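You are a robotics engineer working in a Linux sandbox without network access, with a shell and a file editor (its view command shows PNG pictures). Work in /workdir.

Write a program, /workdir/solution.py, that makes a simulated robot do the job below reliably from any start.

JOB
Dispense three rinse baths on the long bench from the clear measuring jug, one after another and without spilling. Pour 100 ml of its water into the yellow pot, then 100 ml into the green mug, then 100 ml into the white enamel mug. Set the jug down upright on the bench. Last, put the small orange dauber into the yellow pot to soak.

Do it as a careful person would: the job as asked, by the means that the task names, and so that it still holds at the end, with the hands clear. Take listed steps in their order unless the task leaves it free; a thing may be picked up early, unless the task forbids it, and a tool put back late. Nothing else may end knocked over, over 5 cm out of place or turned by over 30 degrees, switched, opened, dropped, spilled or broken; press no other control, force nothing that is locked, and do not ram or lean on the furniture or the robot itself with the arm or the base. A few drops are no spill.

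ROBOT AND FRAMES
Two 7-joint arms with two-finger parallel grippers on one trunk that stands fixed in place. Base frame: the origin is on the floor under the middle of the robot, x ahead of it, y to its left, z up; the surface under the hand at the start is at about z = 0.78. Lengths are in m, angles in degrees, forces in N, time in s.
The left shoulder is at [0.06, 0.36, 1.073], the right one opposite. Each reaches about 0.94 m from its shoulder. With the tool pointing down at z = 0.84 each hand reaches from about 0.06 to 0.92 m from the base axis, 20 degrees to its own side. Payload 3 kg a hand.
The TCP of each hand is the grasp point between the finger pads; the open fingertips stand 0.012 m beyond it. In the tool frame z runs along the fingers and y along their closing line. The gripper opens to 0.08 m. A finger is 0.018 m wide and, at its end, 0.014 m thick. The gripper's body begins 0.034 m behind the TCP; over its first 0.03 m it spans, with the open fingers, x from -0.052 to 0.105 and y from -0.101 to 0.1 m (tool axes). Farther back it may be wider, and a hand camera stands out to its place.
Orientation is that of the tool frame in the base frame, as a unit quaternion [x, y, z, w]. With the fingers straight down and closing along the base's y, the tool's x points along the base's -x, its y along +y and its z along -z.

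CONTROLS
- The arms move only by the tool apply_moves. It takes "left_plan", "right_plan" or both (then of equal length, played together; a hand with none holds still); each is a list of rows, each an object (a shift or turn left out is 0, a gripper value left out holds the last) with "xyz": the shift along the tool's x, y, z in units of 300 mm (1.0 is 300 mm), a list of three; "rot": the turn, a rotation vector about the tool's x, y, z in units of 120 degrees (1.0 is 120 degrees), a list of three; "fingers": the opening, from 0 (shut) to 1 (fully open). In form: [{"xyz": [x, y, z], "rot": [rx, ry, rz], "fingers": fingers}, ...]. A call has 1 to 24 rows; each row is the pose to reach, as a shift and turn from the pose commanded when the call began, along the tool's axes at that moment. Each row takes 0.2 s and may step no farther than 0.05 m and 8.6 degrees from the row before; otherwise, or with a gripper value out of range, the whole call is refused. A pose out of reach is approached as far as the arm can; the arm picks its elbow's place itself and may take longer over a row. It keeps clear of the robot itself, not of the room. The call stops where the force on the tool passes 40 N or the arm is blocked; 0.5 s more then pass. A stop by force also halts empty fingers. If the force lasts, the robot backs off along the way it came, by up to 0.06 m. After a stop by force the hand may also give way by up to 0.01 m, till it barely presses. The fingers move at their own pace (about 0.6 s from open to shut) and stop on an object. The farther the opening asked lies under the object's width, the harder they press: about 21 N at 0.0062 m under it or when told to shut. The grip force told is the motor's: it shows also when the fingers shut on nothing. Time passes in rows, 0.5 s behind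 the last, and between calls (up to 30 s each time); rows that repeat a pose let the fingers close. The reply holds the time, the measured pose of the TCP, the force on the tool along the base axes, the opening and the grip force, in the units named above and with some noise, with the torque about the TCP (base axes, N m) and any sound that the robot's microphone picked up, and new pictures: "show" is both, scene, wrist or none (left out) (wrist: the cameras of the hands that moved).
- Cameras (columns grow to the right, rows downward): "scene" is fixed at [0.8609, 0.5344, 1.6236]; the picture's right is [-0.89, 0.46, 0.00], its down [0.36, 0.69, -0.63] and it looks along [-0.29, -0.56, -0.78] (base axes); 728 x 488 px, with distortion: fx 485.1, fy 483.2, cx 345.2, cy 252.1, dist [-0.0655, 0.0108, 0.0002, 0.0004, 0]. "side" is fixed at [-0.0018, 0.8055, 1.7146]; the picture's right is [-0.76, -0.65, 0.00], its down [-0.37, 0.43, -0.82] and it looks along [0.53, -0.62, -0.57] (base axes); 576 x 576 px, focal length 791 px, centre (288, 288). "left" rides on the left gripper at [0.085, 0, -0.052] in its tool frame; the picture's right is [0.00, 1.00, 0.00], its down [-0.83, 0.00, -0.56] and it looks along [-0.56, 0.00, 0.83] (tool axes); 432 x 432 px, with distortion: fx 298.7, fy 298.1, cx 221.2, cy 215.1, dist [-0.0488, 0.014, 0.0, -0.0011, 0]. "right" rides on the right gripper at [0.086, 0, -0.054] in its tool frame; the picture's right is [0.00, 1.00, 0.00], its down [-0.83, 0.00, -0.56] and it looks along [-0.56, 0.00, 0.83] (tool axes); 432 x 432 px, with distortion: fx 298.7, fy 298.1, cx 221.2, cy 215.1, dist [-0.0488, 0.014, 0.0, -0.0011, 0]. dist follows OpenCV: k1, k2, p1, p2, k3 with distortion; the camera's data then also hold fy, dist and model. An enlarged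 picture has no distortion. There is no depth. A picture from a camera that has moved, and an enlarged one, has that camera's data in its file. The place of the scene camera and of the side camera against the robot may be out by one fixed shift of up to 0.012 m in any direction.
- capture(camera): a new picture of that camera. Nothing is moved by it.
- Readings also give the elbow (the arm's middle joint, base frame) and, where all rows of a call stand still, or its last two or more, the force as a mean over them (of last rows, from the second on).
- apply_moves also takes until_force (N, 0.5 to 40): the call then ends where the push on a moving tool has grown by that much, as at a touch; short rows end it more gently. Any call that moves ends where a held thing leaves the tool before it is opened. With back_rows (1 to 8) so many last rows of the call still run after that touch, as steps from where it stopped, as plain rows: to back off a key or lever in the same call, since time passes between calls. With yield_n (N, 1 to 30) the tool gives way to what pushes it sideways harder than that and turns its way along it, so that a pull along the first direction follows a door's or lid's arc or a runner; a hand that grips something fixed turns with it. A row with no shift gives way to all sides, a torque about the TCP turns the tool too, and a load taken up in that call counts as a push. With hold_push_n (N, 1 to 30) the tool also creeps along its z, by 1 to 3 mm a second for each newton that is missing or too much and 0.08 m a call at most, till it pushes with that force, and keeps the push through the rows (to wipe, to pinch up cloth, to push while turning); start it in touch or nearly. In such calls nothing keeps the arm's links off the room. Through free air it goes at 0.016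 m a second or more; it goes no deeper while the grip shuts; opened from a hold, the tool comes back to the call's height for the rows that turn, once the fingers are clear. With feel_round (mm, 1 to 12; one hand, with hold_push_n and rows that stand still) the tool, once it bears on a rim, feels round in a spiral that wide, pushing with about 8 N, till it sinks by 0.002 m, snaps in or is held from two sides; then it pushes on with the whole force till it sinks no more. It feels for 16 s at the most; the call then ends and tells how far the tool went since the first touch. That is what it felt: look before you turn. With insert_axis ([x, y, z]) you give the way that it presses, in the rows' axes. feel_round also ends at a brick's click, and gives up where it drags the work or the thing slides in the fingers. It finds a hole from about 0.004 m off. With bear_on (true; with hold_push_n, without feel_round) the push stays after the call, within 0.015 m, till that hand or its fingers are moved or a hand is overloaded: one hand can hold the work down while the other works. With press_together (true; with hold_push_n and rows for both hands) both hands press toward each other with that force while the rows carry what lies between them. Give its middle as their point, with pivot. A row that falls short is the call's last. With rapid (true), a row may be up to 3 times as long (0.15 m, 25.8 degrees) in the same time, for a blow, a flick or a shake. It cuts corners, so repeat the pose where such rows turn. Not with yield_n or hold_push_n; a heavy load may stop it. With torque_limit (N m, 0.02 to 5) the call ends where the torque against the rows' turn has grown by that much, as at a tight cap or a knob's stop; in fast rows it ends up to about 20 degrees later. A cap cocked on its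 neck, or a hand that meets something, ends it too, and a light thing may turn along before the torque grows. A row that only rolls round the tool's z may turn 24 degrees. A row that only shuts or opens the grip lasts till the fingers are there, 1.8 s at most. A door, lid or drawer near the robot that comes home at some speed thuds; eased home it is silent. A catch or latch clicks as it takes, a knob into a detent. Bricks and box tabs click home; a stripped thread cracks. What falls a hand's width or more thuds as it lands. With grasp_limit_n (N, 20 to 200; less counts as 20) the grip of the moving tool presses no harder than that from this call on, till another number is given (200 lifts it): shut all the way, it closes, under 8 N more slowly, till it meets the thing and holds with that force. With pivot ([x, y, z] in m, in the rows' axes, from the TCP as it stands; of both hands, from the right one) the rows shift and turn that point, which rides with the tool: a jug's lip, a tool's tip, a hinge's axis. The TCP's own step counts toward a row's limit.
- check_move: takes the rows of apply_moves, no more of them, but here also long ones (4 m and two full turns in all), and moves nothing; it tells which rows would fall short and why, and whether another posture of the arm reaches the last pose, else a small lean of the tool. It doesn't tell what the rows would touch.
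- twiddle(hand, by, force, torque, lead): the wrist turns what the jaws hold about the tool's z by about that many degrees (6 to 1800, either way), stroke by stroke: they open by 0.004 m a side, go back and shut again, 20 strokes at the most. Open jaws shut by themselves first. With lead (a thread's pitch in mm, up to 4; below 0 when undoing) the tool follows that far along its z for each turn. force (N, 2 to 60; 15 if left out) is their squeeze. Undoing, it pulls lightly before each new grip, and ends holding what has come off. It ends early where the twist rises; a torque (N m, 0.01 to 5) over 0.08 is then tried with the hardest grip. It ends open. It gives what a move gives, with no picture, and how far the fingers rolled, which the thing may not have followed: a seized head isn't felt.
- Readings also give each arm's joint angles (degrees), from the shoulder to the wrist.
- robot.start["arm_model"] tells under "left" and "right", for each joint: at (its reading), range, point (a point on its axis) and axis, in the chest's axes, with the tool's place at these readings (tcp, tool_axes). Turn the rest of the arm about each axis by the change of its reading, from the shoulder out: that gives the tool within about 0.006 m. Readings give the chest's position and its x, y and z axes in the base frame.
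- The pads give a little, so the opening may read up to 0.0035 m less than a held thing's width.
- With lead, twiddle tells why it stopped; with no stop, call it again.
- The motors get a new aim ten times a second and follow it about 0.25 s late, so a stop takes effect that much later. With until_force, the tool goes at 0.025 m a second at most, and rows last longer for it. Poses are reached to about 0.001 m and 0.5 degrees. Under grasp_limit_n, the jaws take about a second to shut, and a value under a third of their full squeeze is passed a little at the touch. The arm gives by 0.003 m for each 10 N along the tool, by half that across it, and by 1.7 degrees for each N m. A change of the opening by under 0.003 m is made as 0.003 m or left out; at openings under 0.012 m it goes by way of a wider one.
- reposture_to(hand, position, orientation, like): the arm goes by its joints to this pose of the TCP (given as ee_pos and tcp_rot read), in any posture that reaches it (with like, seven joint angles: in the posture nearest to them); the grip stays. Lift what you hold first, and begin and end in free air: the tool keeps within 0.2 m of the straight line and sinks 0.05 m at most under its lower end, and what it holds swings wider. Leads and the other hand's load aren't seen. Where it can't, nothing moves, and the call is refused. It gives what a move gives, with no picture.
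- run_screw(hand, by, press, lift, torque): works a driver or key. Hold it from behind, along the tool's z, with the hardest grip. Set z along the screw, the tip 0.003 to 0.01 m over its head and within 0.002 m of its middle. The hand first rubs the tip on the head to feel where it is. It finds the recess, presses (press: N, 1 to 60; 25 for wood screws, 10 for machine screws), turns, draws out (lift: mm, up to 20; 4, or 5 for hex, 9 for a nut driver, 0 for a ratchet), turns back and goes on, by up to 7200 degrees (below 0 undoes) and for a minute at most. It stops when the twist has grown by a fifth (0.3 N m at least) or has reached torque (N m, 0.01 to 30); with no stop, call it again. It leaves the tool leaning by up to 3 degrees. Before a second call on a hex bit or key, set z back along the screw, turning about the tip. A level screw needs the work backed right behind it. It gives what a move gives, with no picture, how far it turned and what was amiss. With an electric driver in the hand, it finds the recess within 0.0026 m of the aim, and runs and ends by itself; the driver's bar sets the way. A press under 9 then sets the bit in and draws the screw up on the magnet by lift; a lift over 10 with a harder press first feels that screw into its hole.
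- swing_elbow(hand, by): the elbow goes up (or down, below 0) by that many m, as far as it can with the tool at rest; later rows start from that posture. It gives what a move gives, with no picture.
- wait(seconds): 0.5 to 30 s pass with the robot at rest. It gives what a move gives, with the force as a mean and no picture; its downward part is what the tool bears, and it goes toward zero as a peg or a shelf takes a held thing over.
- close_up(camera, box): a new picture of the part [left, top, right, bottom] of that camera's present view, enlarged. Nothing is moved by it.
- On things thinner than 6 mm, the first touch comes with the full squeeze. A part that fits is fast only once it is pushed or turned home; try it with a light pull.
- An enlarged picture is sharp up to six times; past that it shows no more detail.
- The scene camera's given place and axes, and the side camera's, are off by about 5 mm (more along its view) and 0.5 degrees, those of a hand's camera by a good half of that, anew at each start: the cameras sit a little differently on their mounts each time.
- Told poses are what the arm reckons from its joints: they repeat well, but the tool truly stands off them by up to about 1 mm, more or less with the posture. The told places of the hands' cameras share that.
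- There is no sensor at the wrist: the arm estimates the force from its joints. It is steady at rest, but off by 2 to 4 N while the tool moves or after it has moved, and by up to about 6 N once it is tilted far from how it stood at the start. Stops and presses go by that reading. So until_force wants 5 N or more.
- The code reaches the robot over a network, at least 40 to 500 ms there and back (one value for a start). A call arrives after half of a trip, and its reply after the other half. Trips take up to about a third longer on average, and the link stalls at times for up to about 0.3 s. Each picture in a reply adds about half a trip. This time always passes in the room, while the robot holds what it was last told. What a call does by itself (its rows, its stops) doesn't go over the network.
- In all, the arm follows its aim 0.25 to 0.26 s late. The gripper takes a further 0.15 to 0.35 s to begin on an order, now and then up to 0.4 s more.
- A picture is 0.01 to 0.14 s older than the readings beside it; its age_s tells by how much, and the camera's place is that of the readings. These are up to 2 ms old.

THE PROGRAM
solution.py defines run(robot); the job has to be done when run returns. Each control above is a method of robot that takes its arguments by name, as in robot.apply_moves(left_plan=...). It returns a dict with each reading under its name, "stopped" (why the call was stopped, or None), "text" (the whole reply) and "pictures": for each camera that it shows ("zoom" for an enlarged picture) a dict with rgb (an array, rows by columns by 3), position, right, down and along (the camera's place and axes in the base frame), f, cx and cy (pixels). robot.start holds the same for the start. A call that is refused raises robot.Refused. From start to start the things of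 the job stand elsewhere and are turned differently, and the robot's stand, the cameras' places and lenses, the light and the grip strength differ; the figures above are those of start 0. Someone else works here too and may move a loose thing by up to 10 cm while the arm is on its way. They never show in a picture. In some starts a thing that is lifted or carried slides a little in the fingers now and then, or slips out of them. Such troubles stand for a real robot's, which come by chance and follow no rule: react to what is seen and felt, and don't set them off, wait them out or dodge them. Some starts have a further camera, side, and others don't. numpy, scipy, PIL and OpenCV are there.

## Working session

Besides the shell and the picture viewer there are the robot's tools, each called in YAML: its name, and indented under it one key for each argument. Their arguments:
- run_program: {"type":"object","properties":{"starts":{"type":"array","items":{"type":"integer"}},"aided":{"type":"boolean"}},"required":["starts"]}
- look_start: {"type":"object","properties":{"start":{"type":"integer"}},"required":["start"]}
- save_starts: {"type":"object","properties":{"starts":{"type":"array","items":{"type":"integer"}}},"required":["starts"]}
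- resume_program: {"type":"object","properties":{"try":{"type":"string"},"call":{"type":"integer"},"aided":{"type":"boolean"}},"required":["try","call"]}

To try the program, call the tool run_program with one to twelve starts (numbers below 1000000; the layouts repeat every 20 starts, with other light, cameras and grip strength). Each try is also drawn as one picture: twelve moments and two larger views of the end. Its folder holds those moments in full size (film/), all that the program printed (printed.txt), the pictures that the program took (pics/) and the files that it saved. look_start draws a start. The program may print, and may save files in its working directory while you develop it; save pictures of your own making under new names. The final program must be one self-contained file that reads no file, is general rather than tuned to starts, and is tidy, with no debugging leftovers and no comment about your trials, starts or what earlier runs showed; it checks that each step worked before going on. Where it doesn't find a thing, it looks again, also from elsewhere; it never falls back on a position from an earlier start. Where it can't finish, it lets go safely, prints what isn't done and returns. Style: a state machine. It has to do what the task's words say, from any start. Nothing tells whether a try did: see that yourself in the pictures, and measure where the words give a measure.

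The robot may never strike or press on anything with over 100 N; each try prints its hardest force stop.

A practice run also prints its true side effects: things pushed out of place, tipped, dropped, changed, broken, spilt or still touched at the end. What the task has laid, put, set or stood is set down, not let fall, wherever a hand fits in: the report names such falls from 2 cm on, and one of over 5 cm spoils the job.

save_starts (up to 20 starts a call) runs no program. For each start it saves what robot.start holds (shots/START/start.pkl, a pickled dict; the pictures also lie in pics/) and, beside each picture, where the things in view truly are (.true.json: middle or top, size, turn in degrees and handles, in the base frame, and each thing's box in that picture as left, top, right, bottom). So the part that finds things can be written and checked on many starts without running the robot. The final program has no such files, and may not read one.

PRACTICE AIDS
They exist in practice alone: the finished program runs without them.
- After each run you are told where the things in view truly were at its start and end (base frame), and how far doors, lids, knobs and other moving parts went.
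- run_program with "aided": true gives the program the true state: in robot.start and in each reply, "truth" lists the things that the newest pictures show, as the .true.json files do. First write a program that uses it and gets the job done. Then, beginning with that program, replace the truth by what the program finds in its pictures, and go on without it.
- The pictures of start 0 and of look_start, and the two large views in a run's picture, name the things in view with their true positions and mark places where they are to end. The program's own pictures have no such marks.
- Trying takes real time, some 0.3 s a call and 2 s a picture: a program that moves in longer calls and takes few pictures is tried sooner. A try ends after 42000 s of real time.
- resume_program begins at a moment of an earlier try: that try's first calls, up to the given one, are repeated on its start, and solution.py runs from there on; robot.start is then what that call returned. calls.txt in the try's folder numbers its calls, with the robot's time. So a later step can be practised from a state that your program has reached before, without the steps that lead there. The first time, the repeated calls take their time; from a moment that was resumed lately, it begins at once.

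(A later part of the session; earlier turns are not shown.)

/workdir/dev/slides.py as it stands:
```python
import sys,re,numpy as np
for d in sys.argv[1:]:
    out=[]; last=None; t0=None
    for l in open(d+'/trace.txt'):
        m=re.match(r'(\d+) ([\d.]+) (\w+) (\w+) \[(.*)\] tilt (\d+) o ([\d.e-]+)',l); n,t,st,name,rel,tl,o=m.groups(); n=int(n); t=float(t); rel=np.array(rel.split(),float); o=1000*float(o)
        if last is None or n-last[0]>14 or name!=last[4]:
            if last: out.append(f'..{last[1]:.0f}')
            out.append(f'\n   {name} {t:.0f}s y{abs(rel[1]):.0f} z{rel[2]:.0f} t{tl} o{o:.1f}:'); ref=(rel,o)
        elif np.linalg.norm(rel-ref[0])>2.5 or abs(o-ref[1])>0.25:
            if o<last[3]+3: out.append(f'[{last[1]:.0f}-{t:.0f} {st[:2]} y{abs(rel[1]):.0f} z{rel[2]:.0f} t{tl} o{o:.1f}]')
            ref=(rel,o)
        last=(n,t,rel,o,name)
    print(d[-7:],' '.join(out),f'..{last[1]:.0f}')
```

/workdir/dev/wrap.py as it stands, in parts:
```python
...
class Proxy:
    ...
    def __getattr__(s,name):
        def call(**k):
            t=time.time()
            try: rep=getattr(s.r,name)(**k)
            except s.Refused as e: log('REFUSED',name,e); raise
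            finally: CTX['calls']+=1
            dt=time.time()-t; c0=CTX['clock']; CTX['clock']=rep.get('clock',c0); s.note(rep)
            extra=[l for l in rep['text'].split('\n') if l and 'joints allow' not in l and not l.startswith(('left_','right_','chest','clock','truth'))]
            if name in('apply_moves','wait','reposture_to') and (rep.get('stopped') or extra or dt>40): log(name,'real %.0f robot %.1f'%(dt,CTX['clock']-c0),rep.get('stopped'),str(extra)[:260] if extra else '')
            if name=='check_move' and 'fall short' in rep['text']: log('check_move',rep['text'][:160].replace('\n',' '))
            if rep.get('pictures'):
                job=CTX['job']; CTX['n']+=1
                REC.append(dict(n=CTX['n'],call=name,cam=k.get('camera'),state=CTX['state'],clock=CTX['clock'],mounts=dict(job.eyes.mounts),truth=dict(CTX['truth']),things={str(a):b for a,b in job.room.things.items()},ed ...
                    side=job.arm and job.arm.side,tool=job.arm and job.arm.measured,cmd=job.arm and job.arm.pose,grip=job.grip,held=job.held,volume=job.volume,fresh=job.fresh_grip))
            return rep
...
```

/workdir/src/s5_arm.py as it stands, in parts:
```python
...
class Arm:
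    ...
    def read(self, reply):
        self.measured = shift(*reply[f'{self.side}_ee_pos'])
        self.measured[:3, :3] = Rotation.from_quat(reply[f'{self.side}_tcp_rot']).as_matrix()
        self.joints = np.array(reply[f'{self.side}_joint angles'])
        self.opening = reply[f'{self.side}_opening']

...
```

```bash
cd /workdir; for s in 1 5 6 15; do echo "--- $s"; grep -v "== [tsgc]\|look\|check_move\|as much as was asked" runs/019_start$s/log.txt | cut -c1-190; done; python3 dev/slides.py runs/019_start{1,5,6,15,58}
```

```text
--- 1
[31 61s] SLID measuring jug [ -6.3 -39.   44.2] -> [ -5.1 -37.9  80.3] tilt 2 z [0.872, 1.023] o 0.0038
[31 61s] apply_moves real 84 robot 2.4 None 
[33 66s] TRUTH-MOVED yellow pot [0.484, -0.199, 0.83] -54.0 -> [0.458, -0.244, 0.83] -18.0 tilt 0 tcp dist [[0.46, 0.2], [0.49, 0.49]]
[36 68s]   fit 244.5 ml rim 0.12 water 0.58
[41 72s]   fit 272.3 ml rim 0.19 water 0.56
[44 84s] SLID measuring jug [ -5.1 -37.9  80.3] -> [ -6.1 -16.9  92.9] tilt 17 z [0.832, 1.033] o 0.0034
[44 84s] TRUTH-MOVED yellow pot [0.458, -0.244, 0.83] -18.0 -> [0.448, -0.256, 0.83] -2.0 tilt 0 tcp dist [[0.22, 0.21], [0.47, 0.47]]
[47 86s]   fit 557.4 ml rim 0.12 water 0.26
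[47 86s] !! Stopped the water in the jug does not show
[47 86s] == recover
[54 100s]   fit 562.9 ml rim 0.09 water 0.28
[59 104s]   fit 573.8 ml rim 0.20 water 0.23
[62 112s] SLID measuring jug [ -6.1 -16.9  92.9] -> [ 21.4 -29.9 176.2] tilt 72 z [0.767, 0.932] o 0.0
[62 112s] TRUTH-MOVED mask dauber [0.472, -0.102, 0.807] 120.0 -> [0.277, 0.072, 0.792] -24.0 tilt 173 tcp dist [[0.22, 0.22], [0.56, 0.56]]
[62 112s] apply_moves real 75 robot 1.6 stopped in row 7 (left hand): the held thing left the tool; the commanded pose is now the measured one ['stopped in row 7 (left hand): the held thing 
[62 112s] !! Stopped stopped in row 7 (left hand): the held thing left the tool; the commanded pose is now the measured one
[62 112s] == recover
[63 113s] SLID measuring jug [ 21.4 -29.9 176.2] -> [  0.8 -11.2 197.1] tilt 86 z [0.731, 0.926] o 0.02
[63 113s] TRUTH-MOVED mask dauber [0.277, 0.072, 0.792] -24.0 -> [0.341, 0.527, 0.015] -47.0 tilt 104 tcp dist [[0.38, 0.38], [0.69, 0.69]]
[63 113s] apply_moves real 134 robot 1.2 None ['heard: thud']
[64 114s] TRUTH-MOVED mask dauber [0.341, 0.527, 0.015] -47.0 -> [0.347, 0.512, 0.011] -48.0 tilt 91 tcp dist [[1.22, 1.22], [1.56, 1.56]]
[64 114s] wait real 68 robot 1.0 None 
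[65 115s] apply_moves real 48 robot 1.0 None 
[67 118s] apply_moves real 60 robot 3.2 None 
[104 168s] !! Failure cannot find the jug or the dauber
[108 169s] END real 987
--- 5
[32 70s] SLID measuring jug [  5.4 -39.3  44.8] -> [ -4.1  49.7 151.5] tilt 0 z [0.78, 0.925] o 0.0
[32 70s] apply_moves real 77 robot 1.7 stopped in row 6 (left hand): the held thing left the tool; the commanded pose is now the measured one ['stopped in row 6 (left hand): the held thing l
[32 70s] !! Stopped stopped in row 6 (left hand): the held thing left the tool; the commanded pose is now the measured one
[32 70s] == recover
[33 71s] apply_moves real 116 robot 1.3 None 
[34 72s] wait real 113 robot 1.2 None 
[35 73s] apply_moves real 84 robot 1.3 None 
[71 146s]   fit 421.0 ml rim 0.82 water 0.62
[71 146s] gauge 421.0 dose -21.0 d [-1.6 -0.4 -1.2] [-0.23  0.72  0.86] tilt 0.7 true 1 side -156 leads [0.]
[71 146s] == pour
[78 160s] apply_moves real 50 robot 4.5 None 
[79 161s] wait real 88 robot 1.2 None 
[82 164s] apply_moves real 114 robot 2.5 None 
[83 169s] apply_moves real 734 robot 5.7 None 
[84 174s] apply_moves real 192 robot 4.4 None 
[86 178s] apply_moves real 132 robot 3.9 None 
[87 181s] apply_moves real 135 robot 3.4 None 
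[88 183s] wait real 80 robot 2.2 None 
[90 183s]   fit 334.0 ml rim 0.82 water 0.69
[90 183s] gauge 334.0 dose 87.0 d [-1.9 -0.3 -0.7] [-0.19  0.16  0.14] tilt 0.6 true 0 side -156 leads [ 0.   -0.72]
[90 183s] == pour
[92 188s] SLID measuring jug [ 5.7 39.2 44.8] -> [ 6.3 38.6 51.4] tilt 1 z [0.903, 1.05] o 0.0045
[92 188s] apply_moves real 131 robot 4.5 None 
[93 189s] wait real 48 robot 1.2 None 
[96 193s] apply_moves real 191 robot 4.4 None 
[97 195s] wait real 138 robot 1.2 None 
[100 197s] apply_moves real 242 robot 2.5 None 
[101 203s] apply_moves real 688 robot 5.5 None 
[102 207s] apply_moves real 185 robot 4.3 None 
[104 211s] apply_moves real 67 robot 3.8 None 
[107 213s]   fit 329.0 ml rim 0.82 water 0.71
[107 213s] gauge 329.0 dose 5.1 d [-2.1  1.2 -6.9] [-0.08  0.28 -1.59] tilt 0.1 true 0 side -154 leads [ 0.   -0.72 -1.43]
[107 213s] == pour
[113 221s] apply_moves real 84 robot 4.4 None 
[114 222s] wait real 69 robot 1.2 None 
[117 225s] apply_moves real 116 robot 2.6 None 
[118 231s] apply_moves real 474 robot 5.8 None 
[119 235s] apply_moves real 98 robot 4.3 None 
[124 239s]   fit 323.1 ml rim 0.80 water 0.66
[124 239s] gauge 323.1 dose 5.9 d [-2.3  2.4 -7.7] [-0.46  0.52 -1.75] tilt 0.2 true 0 side -153 leads [ 0.   -0.72 -1.43 -0.82]
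[124 239s] == pour
[131 253s] apply_moves real 109 robot 4.5 None 
[135 257s] apply_moves real 74 robot 2.5 None 
[136 262s] TRUTH-MOVED mug [0.417, -0.024, 0.827] 64.0 -> [0.415, -0.026, 0.827] 63.0 tilt 0 tcp dist [[0.17, 0.17], [0.59, 0.59]]
[136 262s] apply_moves real 456 robot 5.4 None 
[137 266s] apply_moves real 48 robot 4.3 None 
[139 270s] SLID measuring jug [ 6.3 38.6 51.4] -> [ 4.7 39.7 54.5] tilt 0 z [0.907, 1.053] o 0.0031
[143 276s]   fit 227.5 ml rim 0.84 water 0.63
[143 276s] gauge 227.5 dose 95.6 d [ -3.6   6.8 -10.6] [-0.91  0.4  -8.78] tilt 0.5 true 0 side -148 leads [ 0.   -0.72 -1.43 -0.82 -0.87]
[143 276s] == pour
[153 291s] apply_moves real 66 robot 2.4 None 
[154 297s] apply_moves real 321 robot 5.5 None 
[155 301s] apply_moves real 201 robot 4.3 None 
[160 308s]   fit 123.5 ml rim 0.75 water 0.66
[160 308s] gauge 123.5 dose 104.0 d [ -3.8   8.  -11.2] [-0.45  0.3  -9.77] tilt 0.5 true 1 side -147 leads [ 0.   -0.72 -1.43 -0.82 -0.87 -0.34]
[214 385s] SLID mask dauber [ 1.6  0.1 24.2] -> [ 1.3 -0.4 51.1] tilt 89 z [0.802, 0.83] o 0.0257
[224 402s] END real 6830
--- 6
[31 72s] SLID measuring jug [ 5.6 39.1 44.4] -> [ 6.1 38.9 61.2] tilt 1 z [0.891, 1.039] o 0.0047
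[31 72s] apply_moves real 122 robot 2.5 None 
[33 76s] SLID measuring jug [ 6.1 38.9 61.2] -> [ 5.6 38.8 67.6] tilt 1 z [0.885, 1.033] o 0.0043
[33 76s] apply_moves real 101 robot 4.2 None 
[36 79s]   fit 360.0 ml rim 0.78 water 0.60
[36 79s] gauge 360.0 dose 40.0 d [  2.   -4.1 -21.1] [-0.28  0.23  4.2 ] tilt 0.6 true 1 side -161 leads [0.]
[38 84s] SLID measuring jug [ 5.6 38.8 67.6] -> [ 4.5 38.8 71.7] tilt 0 z [0.903, 1.049] o 0.0043
[70 143s]   fit 367.0 ml rim 0.75 water 0.61
[70 143s] gauge 360.0 dose 0.0 d [-1.3 -3.3 -2.7] [0.21 0.34 5.12] tilt 0.4 true 0 side 152 leads [0.]
[70 143s] == pour
[76 157s] apply_moves real 93 robot 5.3 None 
[77 159s] wait real 104 robot 1.3 None 
[80 162s] apply_moves real 135 robot 3.3 None 
[81 168s] apply_moves real 706 robot 5.7 None 
[82 172s] apply_moves real 350 robot 4.4 None 
[87 180s]   fit 272.5 ml rim 0.70 water 0.69
[87 180s] gauge 272.5 dose 87.5 d [-1.6 -4.7 -3.2] [0.45 0.43 6.  ] tilt 0.2 true 0 side 151 leads [ 0.   -0.72]
[87 180s] == pour
[93 194s] apply_moves real 72 robot 5.3 None 
[97 198s] apply_moves real 105 robot 3.3 None 
[98 204s] apply_moves real 529 robot 5.6 None 
[99 208s] apply_moves real 227 robot 4.6 None 
[104 216s]   fit 266.2 ml rim 0.67 water 0.68
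[104 216s] gauge 266.2 dose 6.4 d [-1.7 -5.4 -4.2] [0.63 0.28 5.9 ] tilt 0.3 true 0 side 150 leads [ 0.   -0.72 -1.24]
[104 216s] == pour
[110 228s] apply_moves real 57 robot 5.3 None 
[111 229s] wait real 49 robot 1.4 None 
[114 232s] apply_moves real 106 robot 3.2 None 
[115 238s] apply_moves real 628 robot 5.7 None 
[116 243s] apply_moves real 274 robot 4.6 None 
[121 249s]   fit 163.6 ml rim 0.67 water 0.63
[121 249s] gauge 163.6 dose 102.6 d [-1.3 -5.2 -4.2] [0.61 0.23 5.57] tilt 0.3 true 0 side 151 leads [ 0.   -0.72 -1.24 -0.34]
[121 249s] == pour
[127 263s] apply_moves real 53 robot 5.3 None 
[128 264s] wait real 89 robot 1.4 None 
[131 268s] apply_moves real 90 robot 3.3 None 
[132 273s] apply_moves real 441 robot 5.7 None 
[133 278s] apply_moves real 291 robot 4.5 None 
[135 284s] apply_moves real 184 robot 6.2 None 
[136 286s] wait real 80 robot 2.4 None 
[138 286s]   fit 62.8 ml rim 0.68 water 0.67
[138 286s] gauge 62.8 dose 100.8 d [-1.3 -5.  -3.5] [0.73 0.58 5.83] tilt 0.4 true 0 side 151 leads [ 0.   -0.72 -1.24 -0.34 -0.39]
[140 291s] apply_moves real 77 robot 4.8 None 
[144 296s] apply_moves real 64 robot 3.1 None 
[145 299s] apply_moves real 100 robot 3.7 None 
[146 303s] apply_moves real 87 robot 3.7 None 
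[147 305s] apply_moves real 51 robot 1.9 None 
[149 309s] apply_moves real 71 robot 2.9 None 
[154 316s] apply_moves real 76 robot 5.0 None 
[159 321s] apply_moves real 54 robot 4.0 None 
[164 327s] apply_moves real 61 robot 4.4 None 
[168 335s] apply_moves real 129 robot 7.4 None 
[172 340s] apply_moves real 49 robot 3.4 None 
[176 348s] apply_moves real 118 robot 6.9 None 
[179 354s] apply_moves real 45 robot 1.9 None 
[180 356s] apply_moves real 58 robot 2.7 None 
[182 360s] apply_moves real 58 robot 3.2 None 
[186 364s] apply_moves real 41 robot 2.7 None 
[190 370s] apply_moves real 90 robot 5.3 None 
[191 374s] apply_moves real 66 robot 3.9 None 
[192 376s] SLID mask dauber [ 1.7 -0.3 24.3] -> [-0.5  0.9 48.7] tilt 87 z [0.802, 0.833] o 0.0256
[194 380s] apply_moves real 45 robot 2.9 None 
[196 384s] apply_moves real 51 robot 3.6 None 
[201 392s] apply_moves real 82 robot 7.3 None 
[201 392s] END real 8155
--- 15
[35 75s] SLID measuring jug [  5.7 -38.6  45.2] -> [  5.8 -39.6  48.9] tilt 1 z [0.905, 1.052] o 0.0047
[37 75s]   fit 430.2 ml rim 0.84 water 0.50
[37 75s] gauge 430.2 dose -30.2 d [-1.7  0.9 -5. ] [-0.31  0.34  1.38] tilt 0.7 true 1 side 156 leads [0.]
[37 75s] == pour
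[39 81s] SLID measuring jug [  5.8 -39.6  48.9] -> [  6.2 -39.5  55.3] tilt 1 z [0.9, 1.047] o 0.0043
[44 91s] apply_moves real 93 robot 4.7 None 
[48 94s] apply_moves real 123 robot 2.5 None 
[49 100s] SLID measuring jug [  6.2 -39.5  55.3] -> [  3.6 -39.9  58.5] tilt 43 z [0.807, 1.046] o 0.0027
[49 100s] apply_moves real 745 robot 5.5 None 
[50 104s] apply_moves real 364 robot 4.3 None 
[56 115s]   fit 361.7 ml rim 0.81 water 0.59
[56 115s] gauge 361.7 dose 68.5 d [ -3.7  -7.  -15.2] [ 2.88 -1.34 11.17] tilt 3.5 true 4 side 147 leads [ 0.   -1.77]
[89 172s]   fit 360.2 ml rim 0.82 water 0.57
[89 172s] gauge 361.7 dose 0.0 d [-0.6 -0.1 -0.8] [-0.89  0.04  1.7 ] tilt 1.0 true 1 side -156 leads [ 0.   -1.77]
[89 172s] == pour
[96 185s] apply_moves real 54 robot 4.5 None 
[97 186s] wait real 67 robot 1.1 None 
[100 189s] apply_moves real 114 robot 2.5 None 
[101 194s] apply_moves real 562 robot 5.7 None 
[107 207s]   fit 329.7 ml rim 0.74 water 0.55
[107 207s] gauge 329.7 dose 32.0 d [-0.6  6.1 -6.6] [-2.05  0.39  2.45] tilt 1.2 true 0 side -150 leads [ 0.   -1.77 -1.14]
[107 207s] == pour
[113 218s] apply_moves real 98 robot 4.5 None 
[114 220s] wait real 46 robot 1.2 None 
[117 222s] apply_moves real 110 robot 2.6 None 
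[118 228s] apply_moves real 754 robot 5.7 None 
[119 232s] apply_moves real 102 robot 4.3 None 
[124 240s]   fit 227.5 ml rim 0.71 water 0.55
[124 240s] gauge 227.5 dose 102.1 d [-0.6  7.9 -8.9] [-2.44  0.05  3.07] tilt 0.5 true 1 side -149 leads [ 0.   -1.77 -1.14 -1.03]
[124 240s] == pour
[130 251s] TRUTH-MOVED enamel mug [0.507, 0.206, 0.82] 34.0 -> [0.514, 0.205, 0.823] 35.0 tilt 9 tcp dist [[0.21, 0.18], [0.79, 0.79]]
[130 251s] apply_moves real 10 robot 3.7 stopped in row 12 (left hand): the force on the tool passed its limit at 41 N (the readings are from after the stop); the commanded pose is now the m
[131 256s] TRUTH-MOVED enamel mug [0.514, 0.205, 0.823] 35.0 -> [0.508, 0.206, 0.82] 33.0 tilt 0 tcp dist [[0.18, 0.21], [0.78, 0.78]]
[131 256s] apply_moves real 14 robot 4.3 None ['stops so far: 1, the hardest at 41 N']
[131 256s] !! Stopped stopped in row 12 (left hand): the force on the tool passed its limit at 41 N (the readings are from after the stop); the commanded pose is now the measured one
[131 256s] == recover
[132 256s] SLID measuring jug [ 5.1 38.8 44.5] -> [ 6.9 39.3 41.9] tilt 5 z [0.925, 1.083] o 0.0043
[132 256s] apply_moves real 3 robot 0.8 None ['stops so far: 1, the hardest at 41 N']
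[134 262s] apply_moves real 18 robot 5.9 None ['stops so far: 1, the hardest at 41 N']
[135 265s] wait real 8 robot 2.2 None ['stops so far: 1, the hardest at 41 N']
[137 265s]   fit 231.6 ml rim 0.77 water 0.58
[137 265s] gauge 227.5 dose 0.0 d [-2.8 12.  -7.9] [-0.44  0.22 -1.14] tilt 2.2 true 4 side -144 leads [ 0.   -1.77 -1.14 -1.03]
[137 265s] == pour
[139 271s] apply_moves real 19 robot 6.6 None ['stops so far: 1, the hardest at 41 N']
[140 272s] wait real 4 robot 1.2 None ['stops so far: 1, the hardest at 41 N']
[143 276s] TRUTH-MOVED enamel mug [0.508, 0.206, 0.82] 33.0 -> [0.515, 0.205, 0.823] 34.0 tilt 9 tcp dist [[0.21, 0.18], [0.79, 0.79]]
[143 276s] apply_moves real 11 robot 3.5 stopped in row 12 (left hand): the force on the tool passed its limit at 42 N (the readings are from after the stop); the commanded pose is now the m
[144 280s] TRUTH-MOVED enamel mug [0.515, 0.205, 0.823] 34.0 -> [0.51, 0.205, 0.82] 33.0 tilt 0 tcp dist [[0.18, 0.21], [0.78, 0.78]]
[144 280s] apply_moves real 16 robot 4.3 None ['stops so far: 2, the hardest at 42 N']
[144 280s] !! Stopped stopped in row 12 (left hand): the force on the tool passed its limit at 42 N (the readings are from after the stop); the commanded pose is now the measured one
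[144 280s] == recover
[145 281s] apply_moves real 4 robot 0.9 None ['stops so far: 2, the hardest at 42 N']
[147 285s] apply_moves real 13 robot 3.7 None ['stops so far: 2, the hardest at 42 N']
[148 288s] apply_moves real 12 robot 3.5 None ['stops so far: 2, the hardest at 42 N']
[149 290s] wait real 8 robot 2.2 None ['stops so far: 2, the hardest at 42 N']
[151 290s]   fit 232.4 ml rim 0.79 water 0.55
[151 290s] gauge 227.5 dose 0.0 d [ -3.6  19.4 -11.1] [-1.63 -0.23 -6.88] tilt 1.3 true 1 side -137 leads [ 0.   -1.77 -1.14 -1.03]
[151 290s] == pour
[153 295s] apply_moves real 11 robot 4.5 None ['stops so far: 2, the hardest at 42 N']
[154 298s] apply_moves real 12 robot 3.3 None ['stops so far: 2, the hardest at 42 N']
[155 300s] wait real 4 robot 1.2 None ['stops so far: 2, the hardest at 42 N']
[158 303s] TRUTH-MOVED enamel mug [0.51, 0.205, 0.82] 33.0 -> [0.518, 0.205, 0.823] 36.0 tilt 10 tcp dist [[0.22, 0.17], [0.78, 0.79]]
[158 303s] apply_moves real 66 robot 3.9 stopped in row 13 (left hand): the force on the tool passed its limit at 43 N (the readings are from after the stop); the commanded pose is now the m
[159 308s] SLID measuring jug [ 6.9 39.3 41.9] -> [10.6 40.2 41.8] tilt 6 z [0.913, 1.077] o 0.0027
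[159 308s] TRUTH-MOVED enamel mug [0.518, 0.205, 0.823] 36.0 -> [0.511, 0.204, 0.82] 33.0 tilt 0 tcp dist [[0.17, 0.21], [0.79, 0.78]]
[159 308s] apply_moves real 232 robot 4.3 None ['stops so far: 3, the hardest at 43 N']
[159 308s] !! Stopped stopped in row 13 (left hand): the force on the tool passed its limit at 43 N (the readings are from after the stop); the commanded pose is now the measured one
[159 308s] == recover
[160 309s] apply_moves real 3 robot 0.9 None ['stops so far: 3, the hardest at 43 N']
[162 314s] apply_moves real 16 robot 5.9 None ['stops so far: 3, the hardest at 43 N']
[163 317s] wait real 6 robot 2.2 None ['stops so far: 3, the hardest at 43 N']
[165 317s]   fit 228.6 ml rim 0.75 water 0.55
[165 317s] gauge 227.5 dose 0.0 d [-4.7 13.8 -4.1] [ 2.56  2.34 -5.79] tilt 5.0 true 6 side -142 leads [ 0.   -1.77 -1.14 -1.03]
[165 317s] == pour
[167 323s] apply_moves real 15 robot 6.7 None ['stops so far: 3, the hardest at 43 N']
[168 325s] wait real 3 robot 1.2 None ['stops so far: 3, the hardest at 43 N']
[171 328s] TRUTH-MOVED enamel mug [0.511, 0.204, 0.82] 33.0 -> [0.516, 0.203, 0.823] 34.0 tilt 7 tcp dist [[0.21, 0.18], [0.78, 0.78]]
[171 328s] apply_moves real 9 robot 3.5 stopped in row 12 (left hand): the force on the tool passed its limit at 44 N (the readings are from after the stop); the commanded pose is now the me
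[172 332s] TRUTH-MOVED enamel mug [0.516, 0.203, 0.823] 34.0 -> [0.511, 0.204, 0.82] 33.0 tilt 0 tcp dist [[0.18, 0.21], [0.78, 0.78]]
[172 332s] apply_moves real 12 robot 4.3 None ['stops so far: 4, the hardest at 44 N']
[172 332s] !! Stopped stopped in row 12 (left hand): the force on the tool passed its limit at 44 N (the readings are from after the stop); the commanded pose is now the measured one
[172 332s] == recover
[173 333s] apply_moves real 3 robot 0.9 None ['stops so far: 4, the hardest at 44 N']
[175 337s] apply_moves real 10 robot 3.7 None ['stops so far: 4, the hardest at 44 N']
[176 340s] apply_moves real 10 robot 3.4 None ['stops so far: 4, the hardest at 44 N']
[177 343s] wait real 6 robot 2.2 None ['stops so far: 4, the hardest at 44 N']
[179 343s]   fit 226.9 ml rim 0.71 water 0.55
[179 343s] gauge 227.5 dose 0.0 d [-3.3 16.7 -4.7] [ 2.16  2.15 -6.63] tilt 0.5 true 1 side -140 leads [ 0.   -1.77 -1.14 -1.03]
[179 343s] == pour
[181 347s] apply_moves real 13 robot 4.6 None ['stops so far: 4, the hardest at 44 N']
[182 350s] apply_moves real 12 robot 3.3 None ['stops so far: 4, the hardest at 44 N']
[183 352s] wait real 5 robot 1.2 None ['stops so far: 4, the hardest at 44 N']
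[186 355s] TRUTH-MOVED enamel mug [0.511, 0.204, 0.82] 33.0 -> [0.528, 0.204, 0.82] 33.0 tilt 0 tcp dist [[0.21, 0.17], [0.78, 0.78]]
[186 355s] apply_moves real 11 robot 3.5 stopped in row 11 (left hand): the force on the tool passed its limit at 40 N (the readings are from after the stop); the commanded pose is now the m
[187 359s] apply_moves real 16 robot 4.2 None ['stops so far: 5, the hardest at 44 N']
[187 359s] !! Stopped stopped in row 11 (left hand): the force on the tool passed its limit at 40 N (the readings are from after the stop); the commanded pose is now the measured one
[187 359s] == recover
[188 360s] apply_moves real 3 robot 0.9 None ['stops so far: 5, the hardest at 44 N']
[190 364s] apply_moves real 12 robot 3.7 None ['stops so far: 5, the hardest at 44 N']
[191 367s] apply_moves real 12 robot 3.4 None ['stops so far: 5, the hardest at 44 N']
[192 370s] wait real 7 robot 2.2 None ['stops so far: 5, the hardest at 44 N']
[194 370s]   fit 230.0 ml rim 0.72 water 0.56
[194 370s] gauge 227.5 dose 0.0 d [-3.1 18.5 -6.9] [ 1.38  1.41 -6.73] tilt 0.6 true 2 side -139 leads [ 0.   -1.77 -1.14 -1.03]
[194 370s] == pour
[196 374s] apply_moves real 11 robot 4.8 None ['stops so far: 5, the hardest at 44 N']
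[197 376s] wait real 4 robot 1.2 None ['stops so far: 5, the hardest at 44 N']
[200 380s] apply_moves real 73 robot 4.5 None ['stops so far: 5, the hardest at 44 N']
[201 381s] wait real 71 robot 1.2 None ['stops so far: 5, the hardest at 44 N']
[204 384s] apply_moves real 98 robot 2.5 None ['stops so far: 5, the hardest at 44 N']
[205 389s] apply_moves real 375 robot 5.5 None ['stops so far: 5, the hardest at 44 N']
[206 394s] apply_moves real 183 robot 4.3 None ['stops so far: 5, the hardest at 44 N']
[208 398s] apply_moves real 12 robot 3.9 None ['stops so far: 5, the hardest at 44 N']
[209 400s] wait real 7 robot 2.1 None ['stops so far: 5, the hardest at 44 N']
[211 400s]   fit 124.0 ml rim 0.73 water 0.61
[211 400s] gauge 124.0 dose 103.5 d [-3.  20.5 -9.3] [ 1.04  0.78 -6.79] tilt 0.5 true 2 side -137 leads [ 0.   -1.77 -1.14 -1.03 -0.83]
[213 405s] apply_moves real 15 robot 5.8 None ['stops so far: 5, the hardest at 44 N']
[214 406s] wait real 4 robot 1.1 None ['stops so far: 5, the hardest at 44 N']
[217 409s] apply_moves real 6 robot 2.4 None ['stops so far: 5, the hardest at 44 N']
[218 412s] apply_moves real 10 robot 3.5 None ['stops so far: 5, the hardest at 44 N']
[219 416s] apply_moves real 12 robot 3.5 None ['stops so far: 5, the hardest at 44 N']
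[220 417s] SLID measuring jug [10.6 40.2 41.8] -> [10.8 39.8 50.2] tilt 0 z [0.78, 0.925] o 0.0328
[220 417s] apply_moves real 4 robot 1.3 None ['stops so far: 5, the hardest at 44 N']
[221 418s] wait real 2 robot 1.2 None ['stops so far: 5, the hardest at 44 N']
[222 421s] apply_moves real 6 robot 2.7 None ['stops so far: 5, the hardest at 44 N']
[223 422s] wait real 2 robot 1.2 None ['stops so far: 5, the hardest at 44 N']
[227 427s] apply_moves real 9 robot 5.0 None ['stops so far: 5, the hardest at 44 N']
[228 429s] wait real 3 robot 1.4 None ['stops so far: 5, the hardest at 44 N']
[232 432s] apply_moves real 5 robot 2.9 None ['stops so far: 5, the hardest at 44 N']
[233 433s] wait real 3 robot 1.2 None ['stops so far: 5, the hardest at 44 N']
[237 435s] apply_moves real 4 robot 2.4 None ['stops so far: 5, the hardest at 44 N']
[238 436s] wait real 4 robot 1.2 None ['stops so far: 5, the hardest at 44 N']
[242 443s] apply_moves real 12 robot 6.5 None ['stops so far: 5, the hardest at 44 N']
[243 446s] apply_moves real 8 robot 3.4 None ['stops so far: 5, the hardest at 44 N']
[244 450s] apply_moves real 8 robot 3.3 None ['stops so far: 5, the hardest at 44 N']
[245 451s] wait real 3 robot 1.2 None ['stops so far: 5, the hardest at 44 N']
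[247 451s] !! Stopped things have moved near the dauber
[247 451s] == recover
[248 453s] apply_moves real 3 robot 2.1 None ['stops so far: 5, the hardest at 44 N']
[249 454s] wait real 3 robot 1.2 None ['stops so far: 5, the hardest at 44 N']
[250 456s] apply_moves real 4 robot 1.7 None ['stops so far: 5, the hardest at 44 N']
[252 461s] apply_moves real 12 robot 5.4 None ['stops so far: 5, the hardest at 44 N']
[254 465s] apply_moves real 9 robot 4.1 None ['stops so far: 5, the hardest at 44 N']
[255 469s] apply_moves real 9 robot 3.9 None ['stops so far: 5, the hardest at 44 N']
[257 473s] apply_moves real 9 robot 4.1 None ['stops so far: 5, the hardest at 44 N']
[258 477s] apply_moves real 9 robot 3.9 None ['stops so far: 5, the hardest at 44 N']
[259 478s] wait real 3 robot 1.2 None ['stops so far: 5, the hardest at 44 N']
[263 484s] apply_moves real 9 robot 5.7 None ['stops so far: 5, the hardest at 44 N']
[264 488s] apply_moves real 9 robot 3.8 None ['stops so far: 5, the hardest at 44 N']
[266 492s] apply_moves real 9 robot 4.1 None ['stops so far: 5, the hardest at 44 N']
[267 496s] apply_moves real 9 robot 3.9 None ['stops so far: 5, the hardest at 44 N']
[268 500s] apply_moves real 9 robot 4.0 None ['stops so far: 5, the hardest at 44 N']
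[269 503s] apply_moves real 8 robot 3.3 None ['stops so far: 5, the hardest at 44 N']
[270 504s] wait real 3 robot 1.2 None ['stops so far: 5, the hardest at 44 N']
[273 507s] apply_moves real 5 robot 2.6 None ['stops so far: 5, the hardest at 44 N']
[274 508s] wait real 3 robot 1.2 None ['stops so far: 5, the hardest at 44 N']
[277 514s] apply_moves real 12 robot 6.2 None ['stops so far: 5, the hardest at 44 N']
[278 516s] apply_moves real 5 robot 1.4 None ['stops so far: 5, the hardest at 44 N']
[279 517s] wait real 4 robot 1.5 None ['stops so far: 5, the hardest at 44 N']
[280 519s] apply_moves real 5 robot 1.8 None ['stops so far: 5, the hardest at 44 N']
[281 522s] apply_moves real 7 robot 2.5 None ['stops so far: 5, the hardest at 44 N']
[283 526s] apply_moves real 12 robot 4.4 None ['stops so far: 5, the hardest at 44 N']
[284 527s] wait real 3 robot 1.2 None ['stops so far: 5, the hardest at 44 N']
[287 529s] apply_moves real 4 robot 1.9 None ['stops so far: 5, the hardest at 44 N']
[288 530s] wait real 4 robot 1.3 None ['stops so far: 5, the hardest at 44 N']
[291 535s] apply_moves real 11 robot 4.4 None ['stops so far: 5, the hardest at 44 N']
[292 538s] apply_moves real 11 robot 3.7 None ['stops so far: 5, the hardest at 44 N']
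[293 540s] SLID mask dauber [ 5.  -0.1 25. ] -> [-2.3 -1.9 49.5] tilt 89 z [0.802, 0.834] o 0.0257
[293 540s] apply_moves real 11 robot 1.4 None ['stops so far: 5, the hardest at 44 N']
[294 541s] wait real 4 robot 1.1 None ['stops so far: 5, the hardest at 44 N']
[295 544s] apply_moves real 7 robot 2.7 None ['stops so far: 5, the hardest at 44 N']
[297 546s] apply_moves real 6 robot 2.6 None ['stops so far: 5, the hardest at 44 N']
[298 548s] wait real 3 robot 1.2 None ['stops so far: 5, the hardest at 44 N']
[302 552s] apply_moves real 8 robot 4.6 None ['stops so far: 5, the hardest at 44 N']
[302 552s] END real 5882
_start1 
   meas 59s y39 z44 t1 o4.5: [59-61 ta y38 z80 t2 o3.8] [78-84 ga y17 z93 t17 o3.4] [110-112 ga y30 z176 t72 o0.0] ..114
_start5 
   meas 68s y39 z45 t0 o4.6: [68-70 ta y50 z152 t0 o0.0] ..72 
   meas 136s y39 z45 t0 o4.7: [183-188 po y39 z51 t1 o4.5] [248-253 po y39 z53 t45 o4.0] [266-270 ga y40 z54 t0 o3.1] ..327 
   mask 364s y0 z24 t0 o21.0: ..386
_start6 
   meas 70s y39 z44 t0 o4.7: [70-72 ta y39 z61 t1 o4.7] [72-76 ga y39 z68 t1 o4.3] [79-84 se y39 z72 t0 o4.3] ..98 
   meas 135s y39 z45 t1 o4.3: [286-291 se y39 z47 t0 o4.3] ..306 
   mask 354s y0 z24 t2 o20.9: ..377
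start15 
   meas 66s y39 z45 t1 o4.7: [68-73 ga y39 z48 t1 o4.7] [75-81 po y40 z55 t1 o4.3] [86-91 po y40 z57 t41 o3.5] [94-100 po y40 z58 t43 o2.7] ..134 
   meas 163s y39 z44 t0 o4.7: [240-246 po y39 z48 t2 o4.7] [248-251 po y40 z44 t38 o4.3] [256-262 ga y40 z42 t4 o4.3] [285-288 ga y40 z43 t1 o2.7] [303-308 po y40 z42 t6 o2.7] ..418 
   mask 519s y0 z25 t2 o21.1: ..541
start58 
   meas 64s y39 z60 t0 o4.6: [64-65 ta y35 z132 t0 o0.0] ..67 
   meas 132s y39 z45 t0 o4.6: [132-134 ta y39 z49 t0 o4.6] [134-139 ga y39 z54 t0 o4.5] [202-206 po y40 z57 t45 o3.6] [215-220 po y40 z58 t0 o2.9] ..246 
   meas 268s y39 z44 t1 o4.6: [289-291 po y40 z47 t54 o4.6] [333-339 ga y40 z53 t1 o4.2] [341-347 po y40 z53 t0 o3.9] [348-353 po y41 z54 t52 o3.2] [366-371 ga y41 z54 t0 o2.9] ..397 
   mask 499s y0 z16 t0 o20.7: ..518
```

```bash
cd /workdir/dev; python3 - <<'EOF'
p='/workdir/dev/wrap.py'; s=open(p).read()
s=s.replace("(rep.get('stopped') or extra or dt>40)","(rep.get('stopped') or extra)").replace("'clock','truth'))]","'clock','truth','stops so far','stopped in'))]").replace("rep.get('stopped'),str(extra)","str(rep.get('stopped'))[:90],str(extra)")
open(p,'w').write(s)
EOF
cat t_show.py; grep -n "look" ../runs/019_start15/log.txt | sed -n '3,16p' | cut -c1-100; python3 t_show.py 019_start15 "r['state']=='pour' and r['clock']<285" 4 380
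```

```text
from data import *
P,_=record(sys.argv[1]); sel=eval('[r for r in P if '+sys.argv[2]+']'); sz=int(sys.argv[4]) if len(sys.argv)>4 else 390; ims=[]
for r in sel:
    im=cv2.resize(r['view']().rgb,(sz,sz),interpolation=cv2.INTER_AREA); im=np.clip(im*1.2,0,255).astype(np.uint8); cv2.putText(im,f"{r['n']} {r['state']} {r['cam']} {r['clock']:.0f}",(3,12),0,0.45,(255,255,0)); ims.append(im)
save('m.png',tile(ims,int(sys.argv[3])))
11:[43 86s] look l z 1.030 o 0.0043 yel:2 gre?:2 ena?:1 dau:1
13:[47 92s] look l z 1.000 o 0.0035 yel:2 gre:2 ena:100 dau:1
22:[61 122s] look l z 1.039 o 0.0027 yel:4 gre:2 ena:100 dau:1
24:[70 138s] look l z 1.058 o 0.0328 yel:4 gre:2 ena:100 jug:1 dau:1
26:[75 149s] look l z 1.044 o 0.0378 yel:4 gre:2 ena:100 jug:1 dau:1
27:[79 152s] look l z 0.954 o 0.0378 yel:4 gre:2 ena:100 jug:1 dau:1
32:[95 181s] look l z 1.024 o 0.0047 yel:4 gre:4 ena:100 dau:1
35:[99 186s] look l z 0.971 o 0.0047 yel:4 gre:4 ena:100 dau:1
42:[112 214s] look l z 1.030 o 0.0047 yel:6 gre:4 ena:100 dau:1
45:[116 220s] look l z 0.971 o 0.0047 yel:6 gre:4 ena:100 dau:1
53:[129 248s] look l z 1.033 o 0.0047 yel:6 gre:4 ena:100 dau:1
70:[142 272s] look l z 1.031 o 0.0043 yel:6 gre:4 ena:101 dau:1
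88:[157 300s] look l z 1.033 o 0.0027 yel:6 gre:4 ena:100 dau:1
105:[170 325s] look l z 1.028 o 0.0027 yel:6 gre:4 ena:100 dau:1Traceback (most recent call last):
  File "/workdir/dev/t_show.py", line 2, in <module>
    P,_=record(sys.argv[1]); sel=eval('[r for r in P if '+sys.argv[2]+']'); sz=int(sys.argv[4]) if len(sys.argv)>4 else 390; ims=[]
        ~~~~~~^^^^^^^^^^^^^
  File "/workdir/dev/data.py", line 24, in record
    R=pickle.load(open(d+'/rec.pkl','rb')); files=sorted(glob.glob(d+'/pics/*.png')); files=[f for f in files if not os.path.basename(f).startswith('000')]
                  ~~~~^^^^^^^^^^^^^^^^^^^
FileNotFoundError: [Errno 2] No such file or directory: '019_start15/rec.pkl'
```

```bash
cd /workdir/dev; sed -i "s|P,_=record(sys.argv\[1\])|P,_=record('/workdir/runs/'+sys.argv[1].split('/')[-1])|" t_show.py; python3 t_show.py 019_start15 "r['state']=='pour' and (r['clock']<100 or 245<r['clock']<255)" 3 500; for s in 3 5 6 17 42 44 49 50 52 58; do echo -n "$s: "; grep -h "look" ../runs/019_start$s/log.txt | grep -o "\(yel\|gre\|ena\|jug\|dau\)?*:[0-9]*" | awk -F: '{k=substr($1,1,3); if($2>m[k])m[k]=$2} END{for(k in m)printf "%s %s  ",k,m[k]; print ""}'; done
```

```text
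3: gre 3  yel 5  jug 1  ena 2  dau 107  
5: gre 5  yel 3  jug 2  ena 4  dau 259  
6: gre 2  yel 2  jug 2  ena 3  dau 156  
17: gre 2  yel 3  jug 2  ena 2  dau 131  
42: gre 2  yel 3  jug 3  ena 3  dau 191  
44: gre 3  yel 2  jug 2  ena 1  dau 89  
49: gre 1  yel 3  jug 1  ena 1  dau 139  
50: gre 3  yel 6  jug 2  ena 2  dau 97  
52: gre 2  yel 3  jug 2  ena 1  dau 214  
58: gre 2  yel 4  jug 2  ena 1  dau 80  
```

View /workdir/dev/m.png

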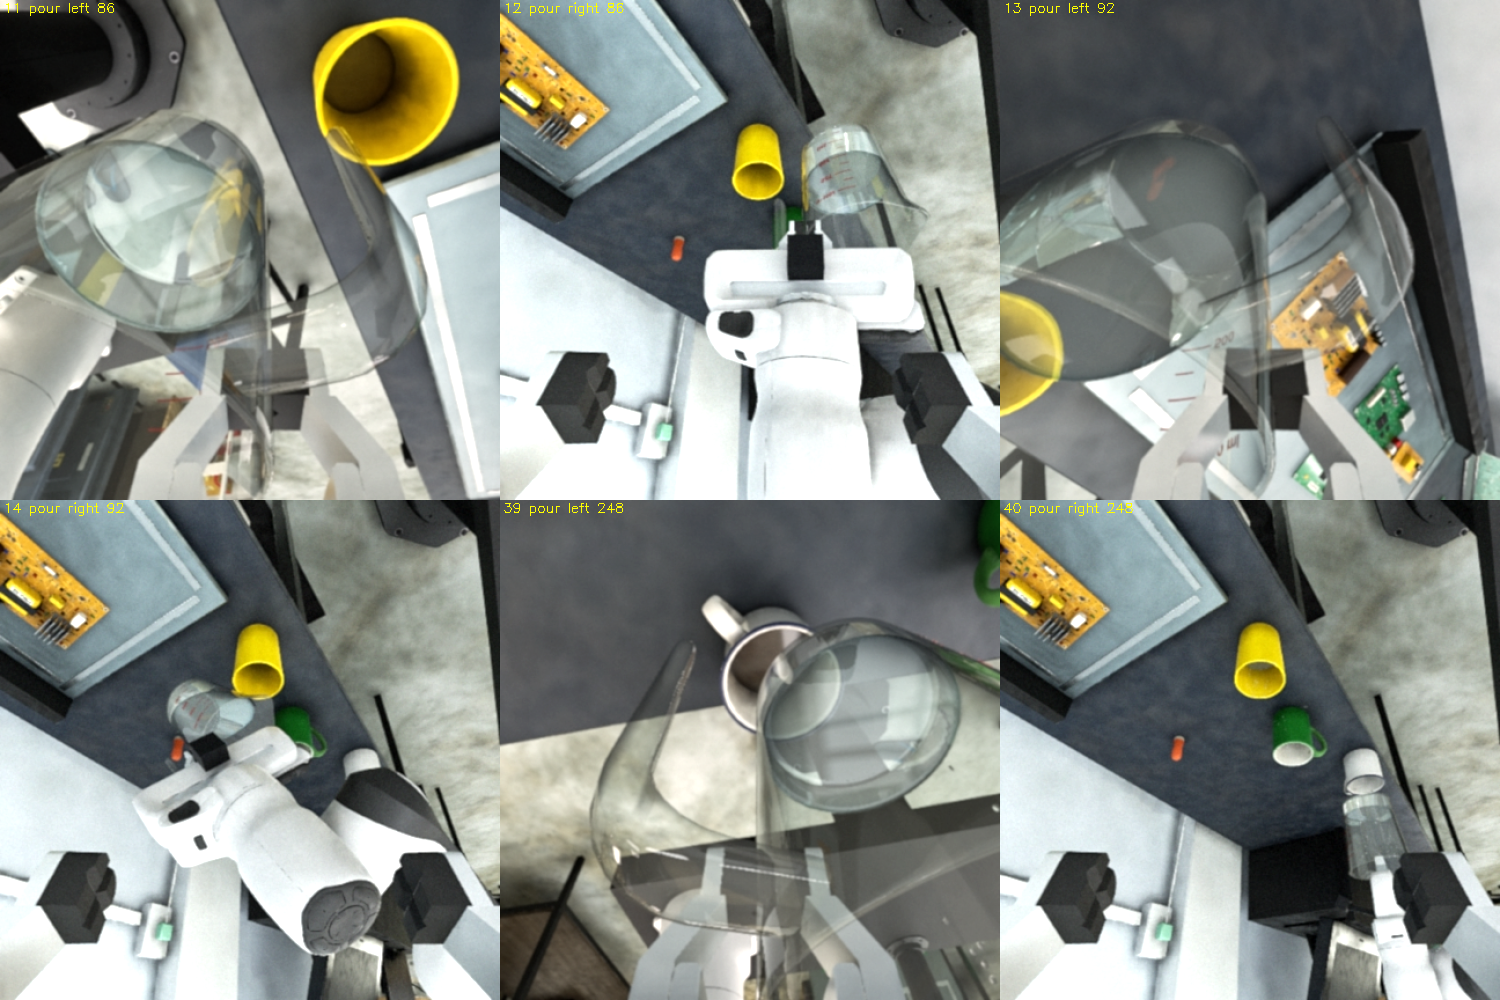

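```bash
cd /workdir/dev; python3 t_show.py 019_start6 "(r['state']=='pour' and r['cam']=='right' and r['clock']>155) or (r['state']=='inspect') or (r['state']=='set_down' and r['clock']>285)" 5 380; ls ../runs/019_start6/film | head -20
```

```text
00_0s.png
01_21s.png
02_43s.png
03_70s.png
04_92s.png
05_118s.png
06_145s.png
07_181s.png
08_216s.png
09_273s.png
10_322s.png
11_392s.png
```

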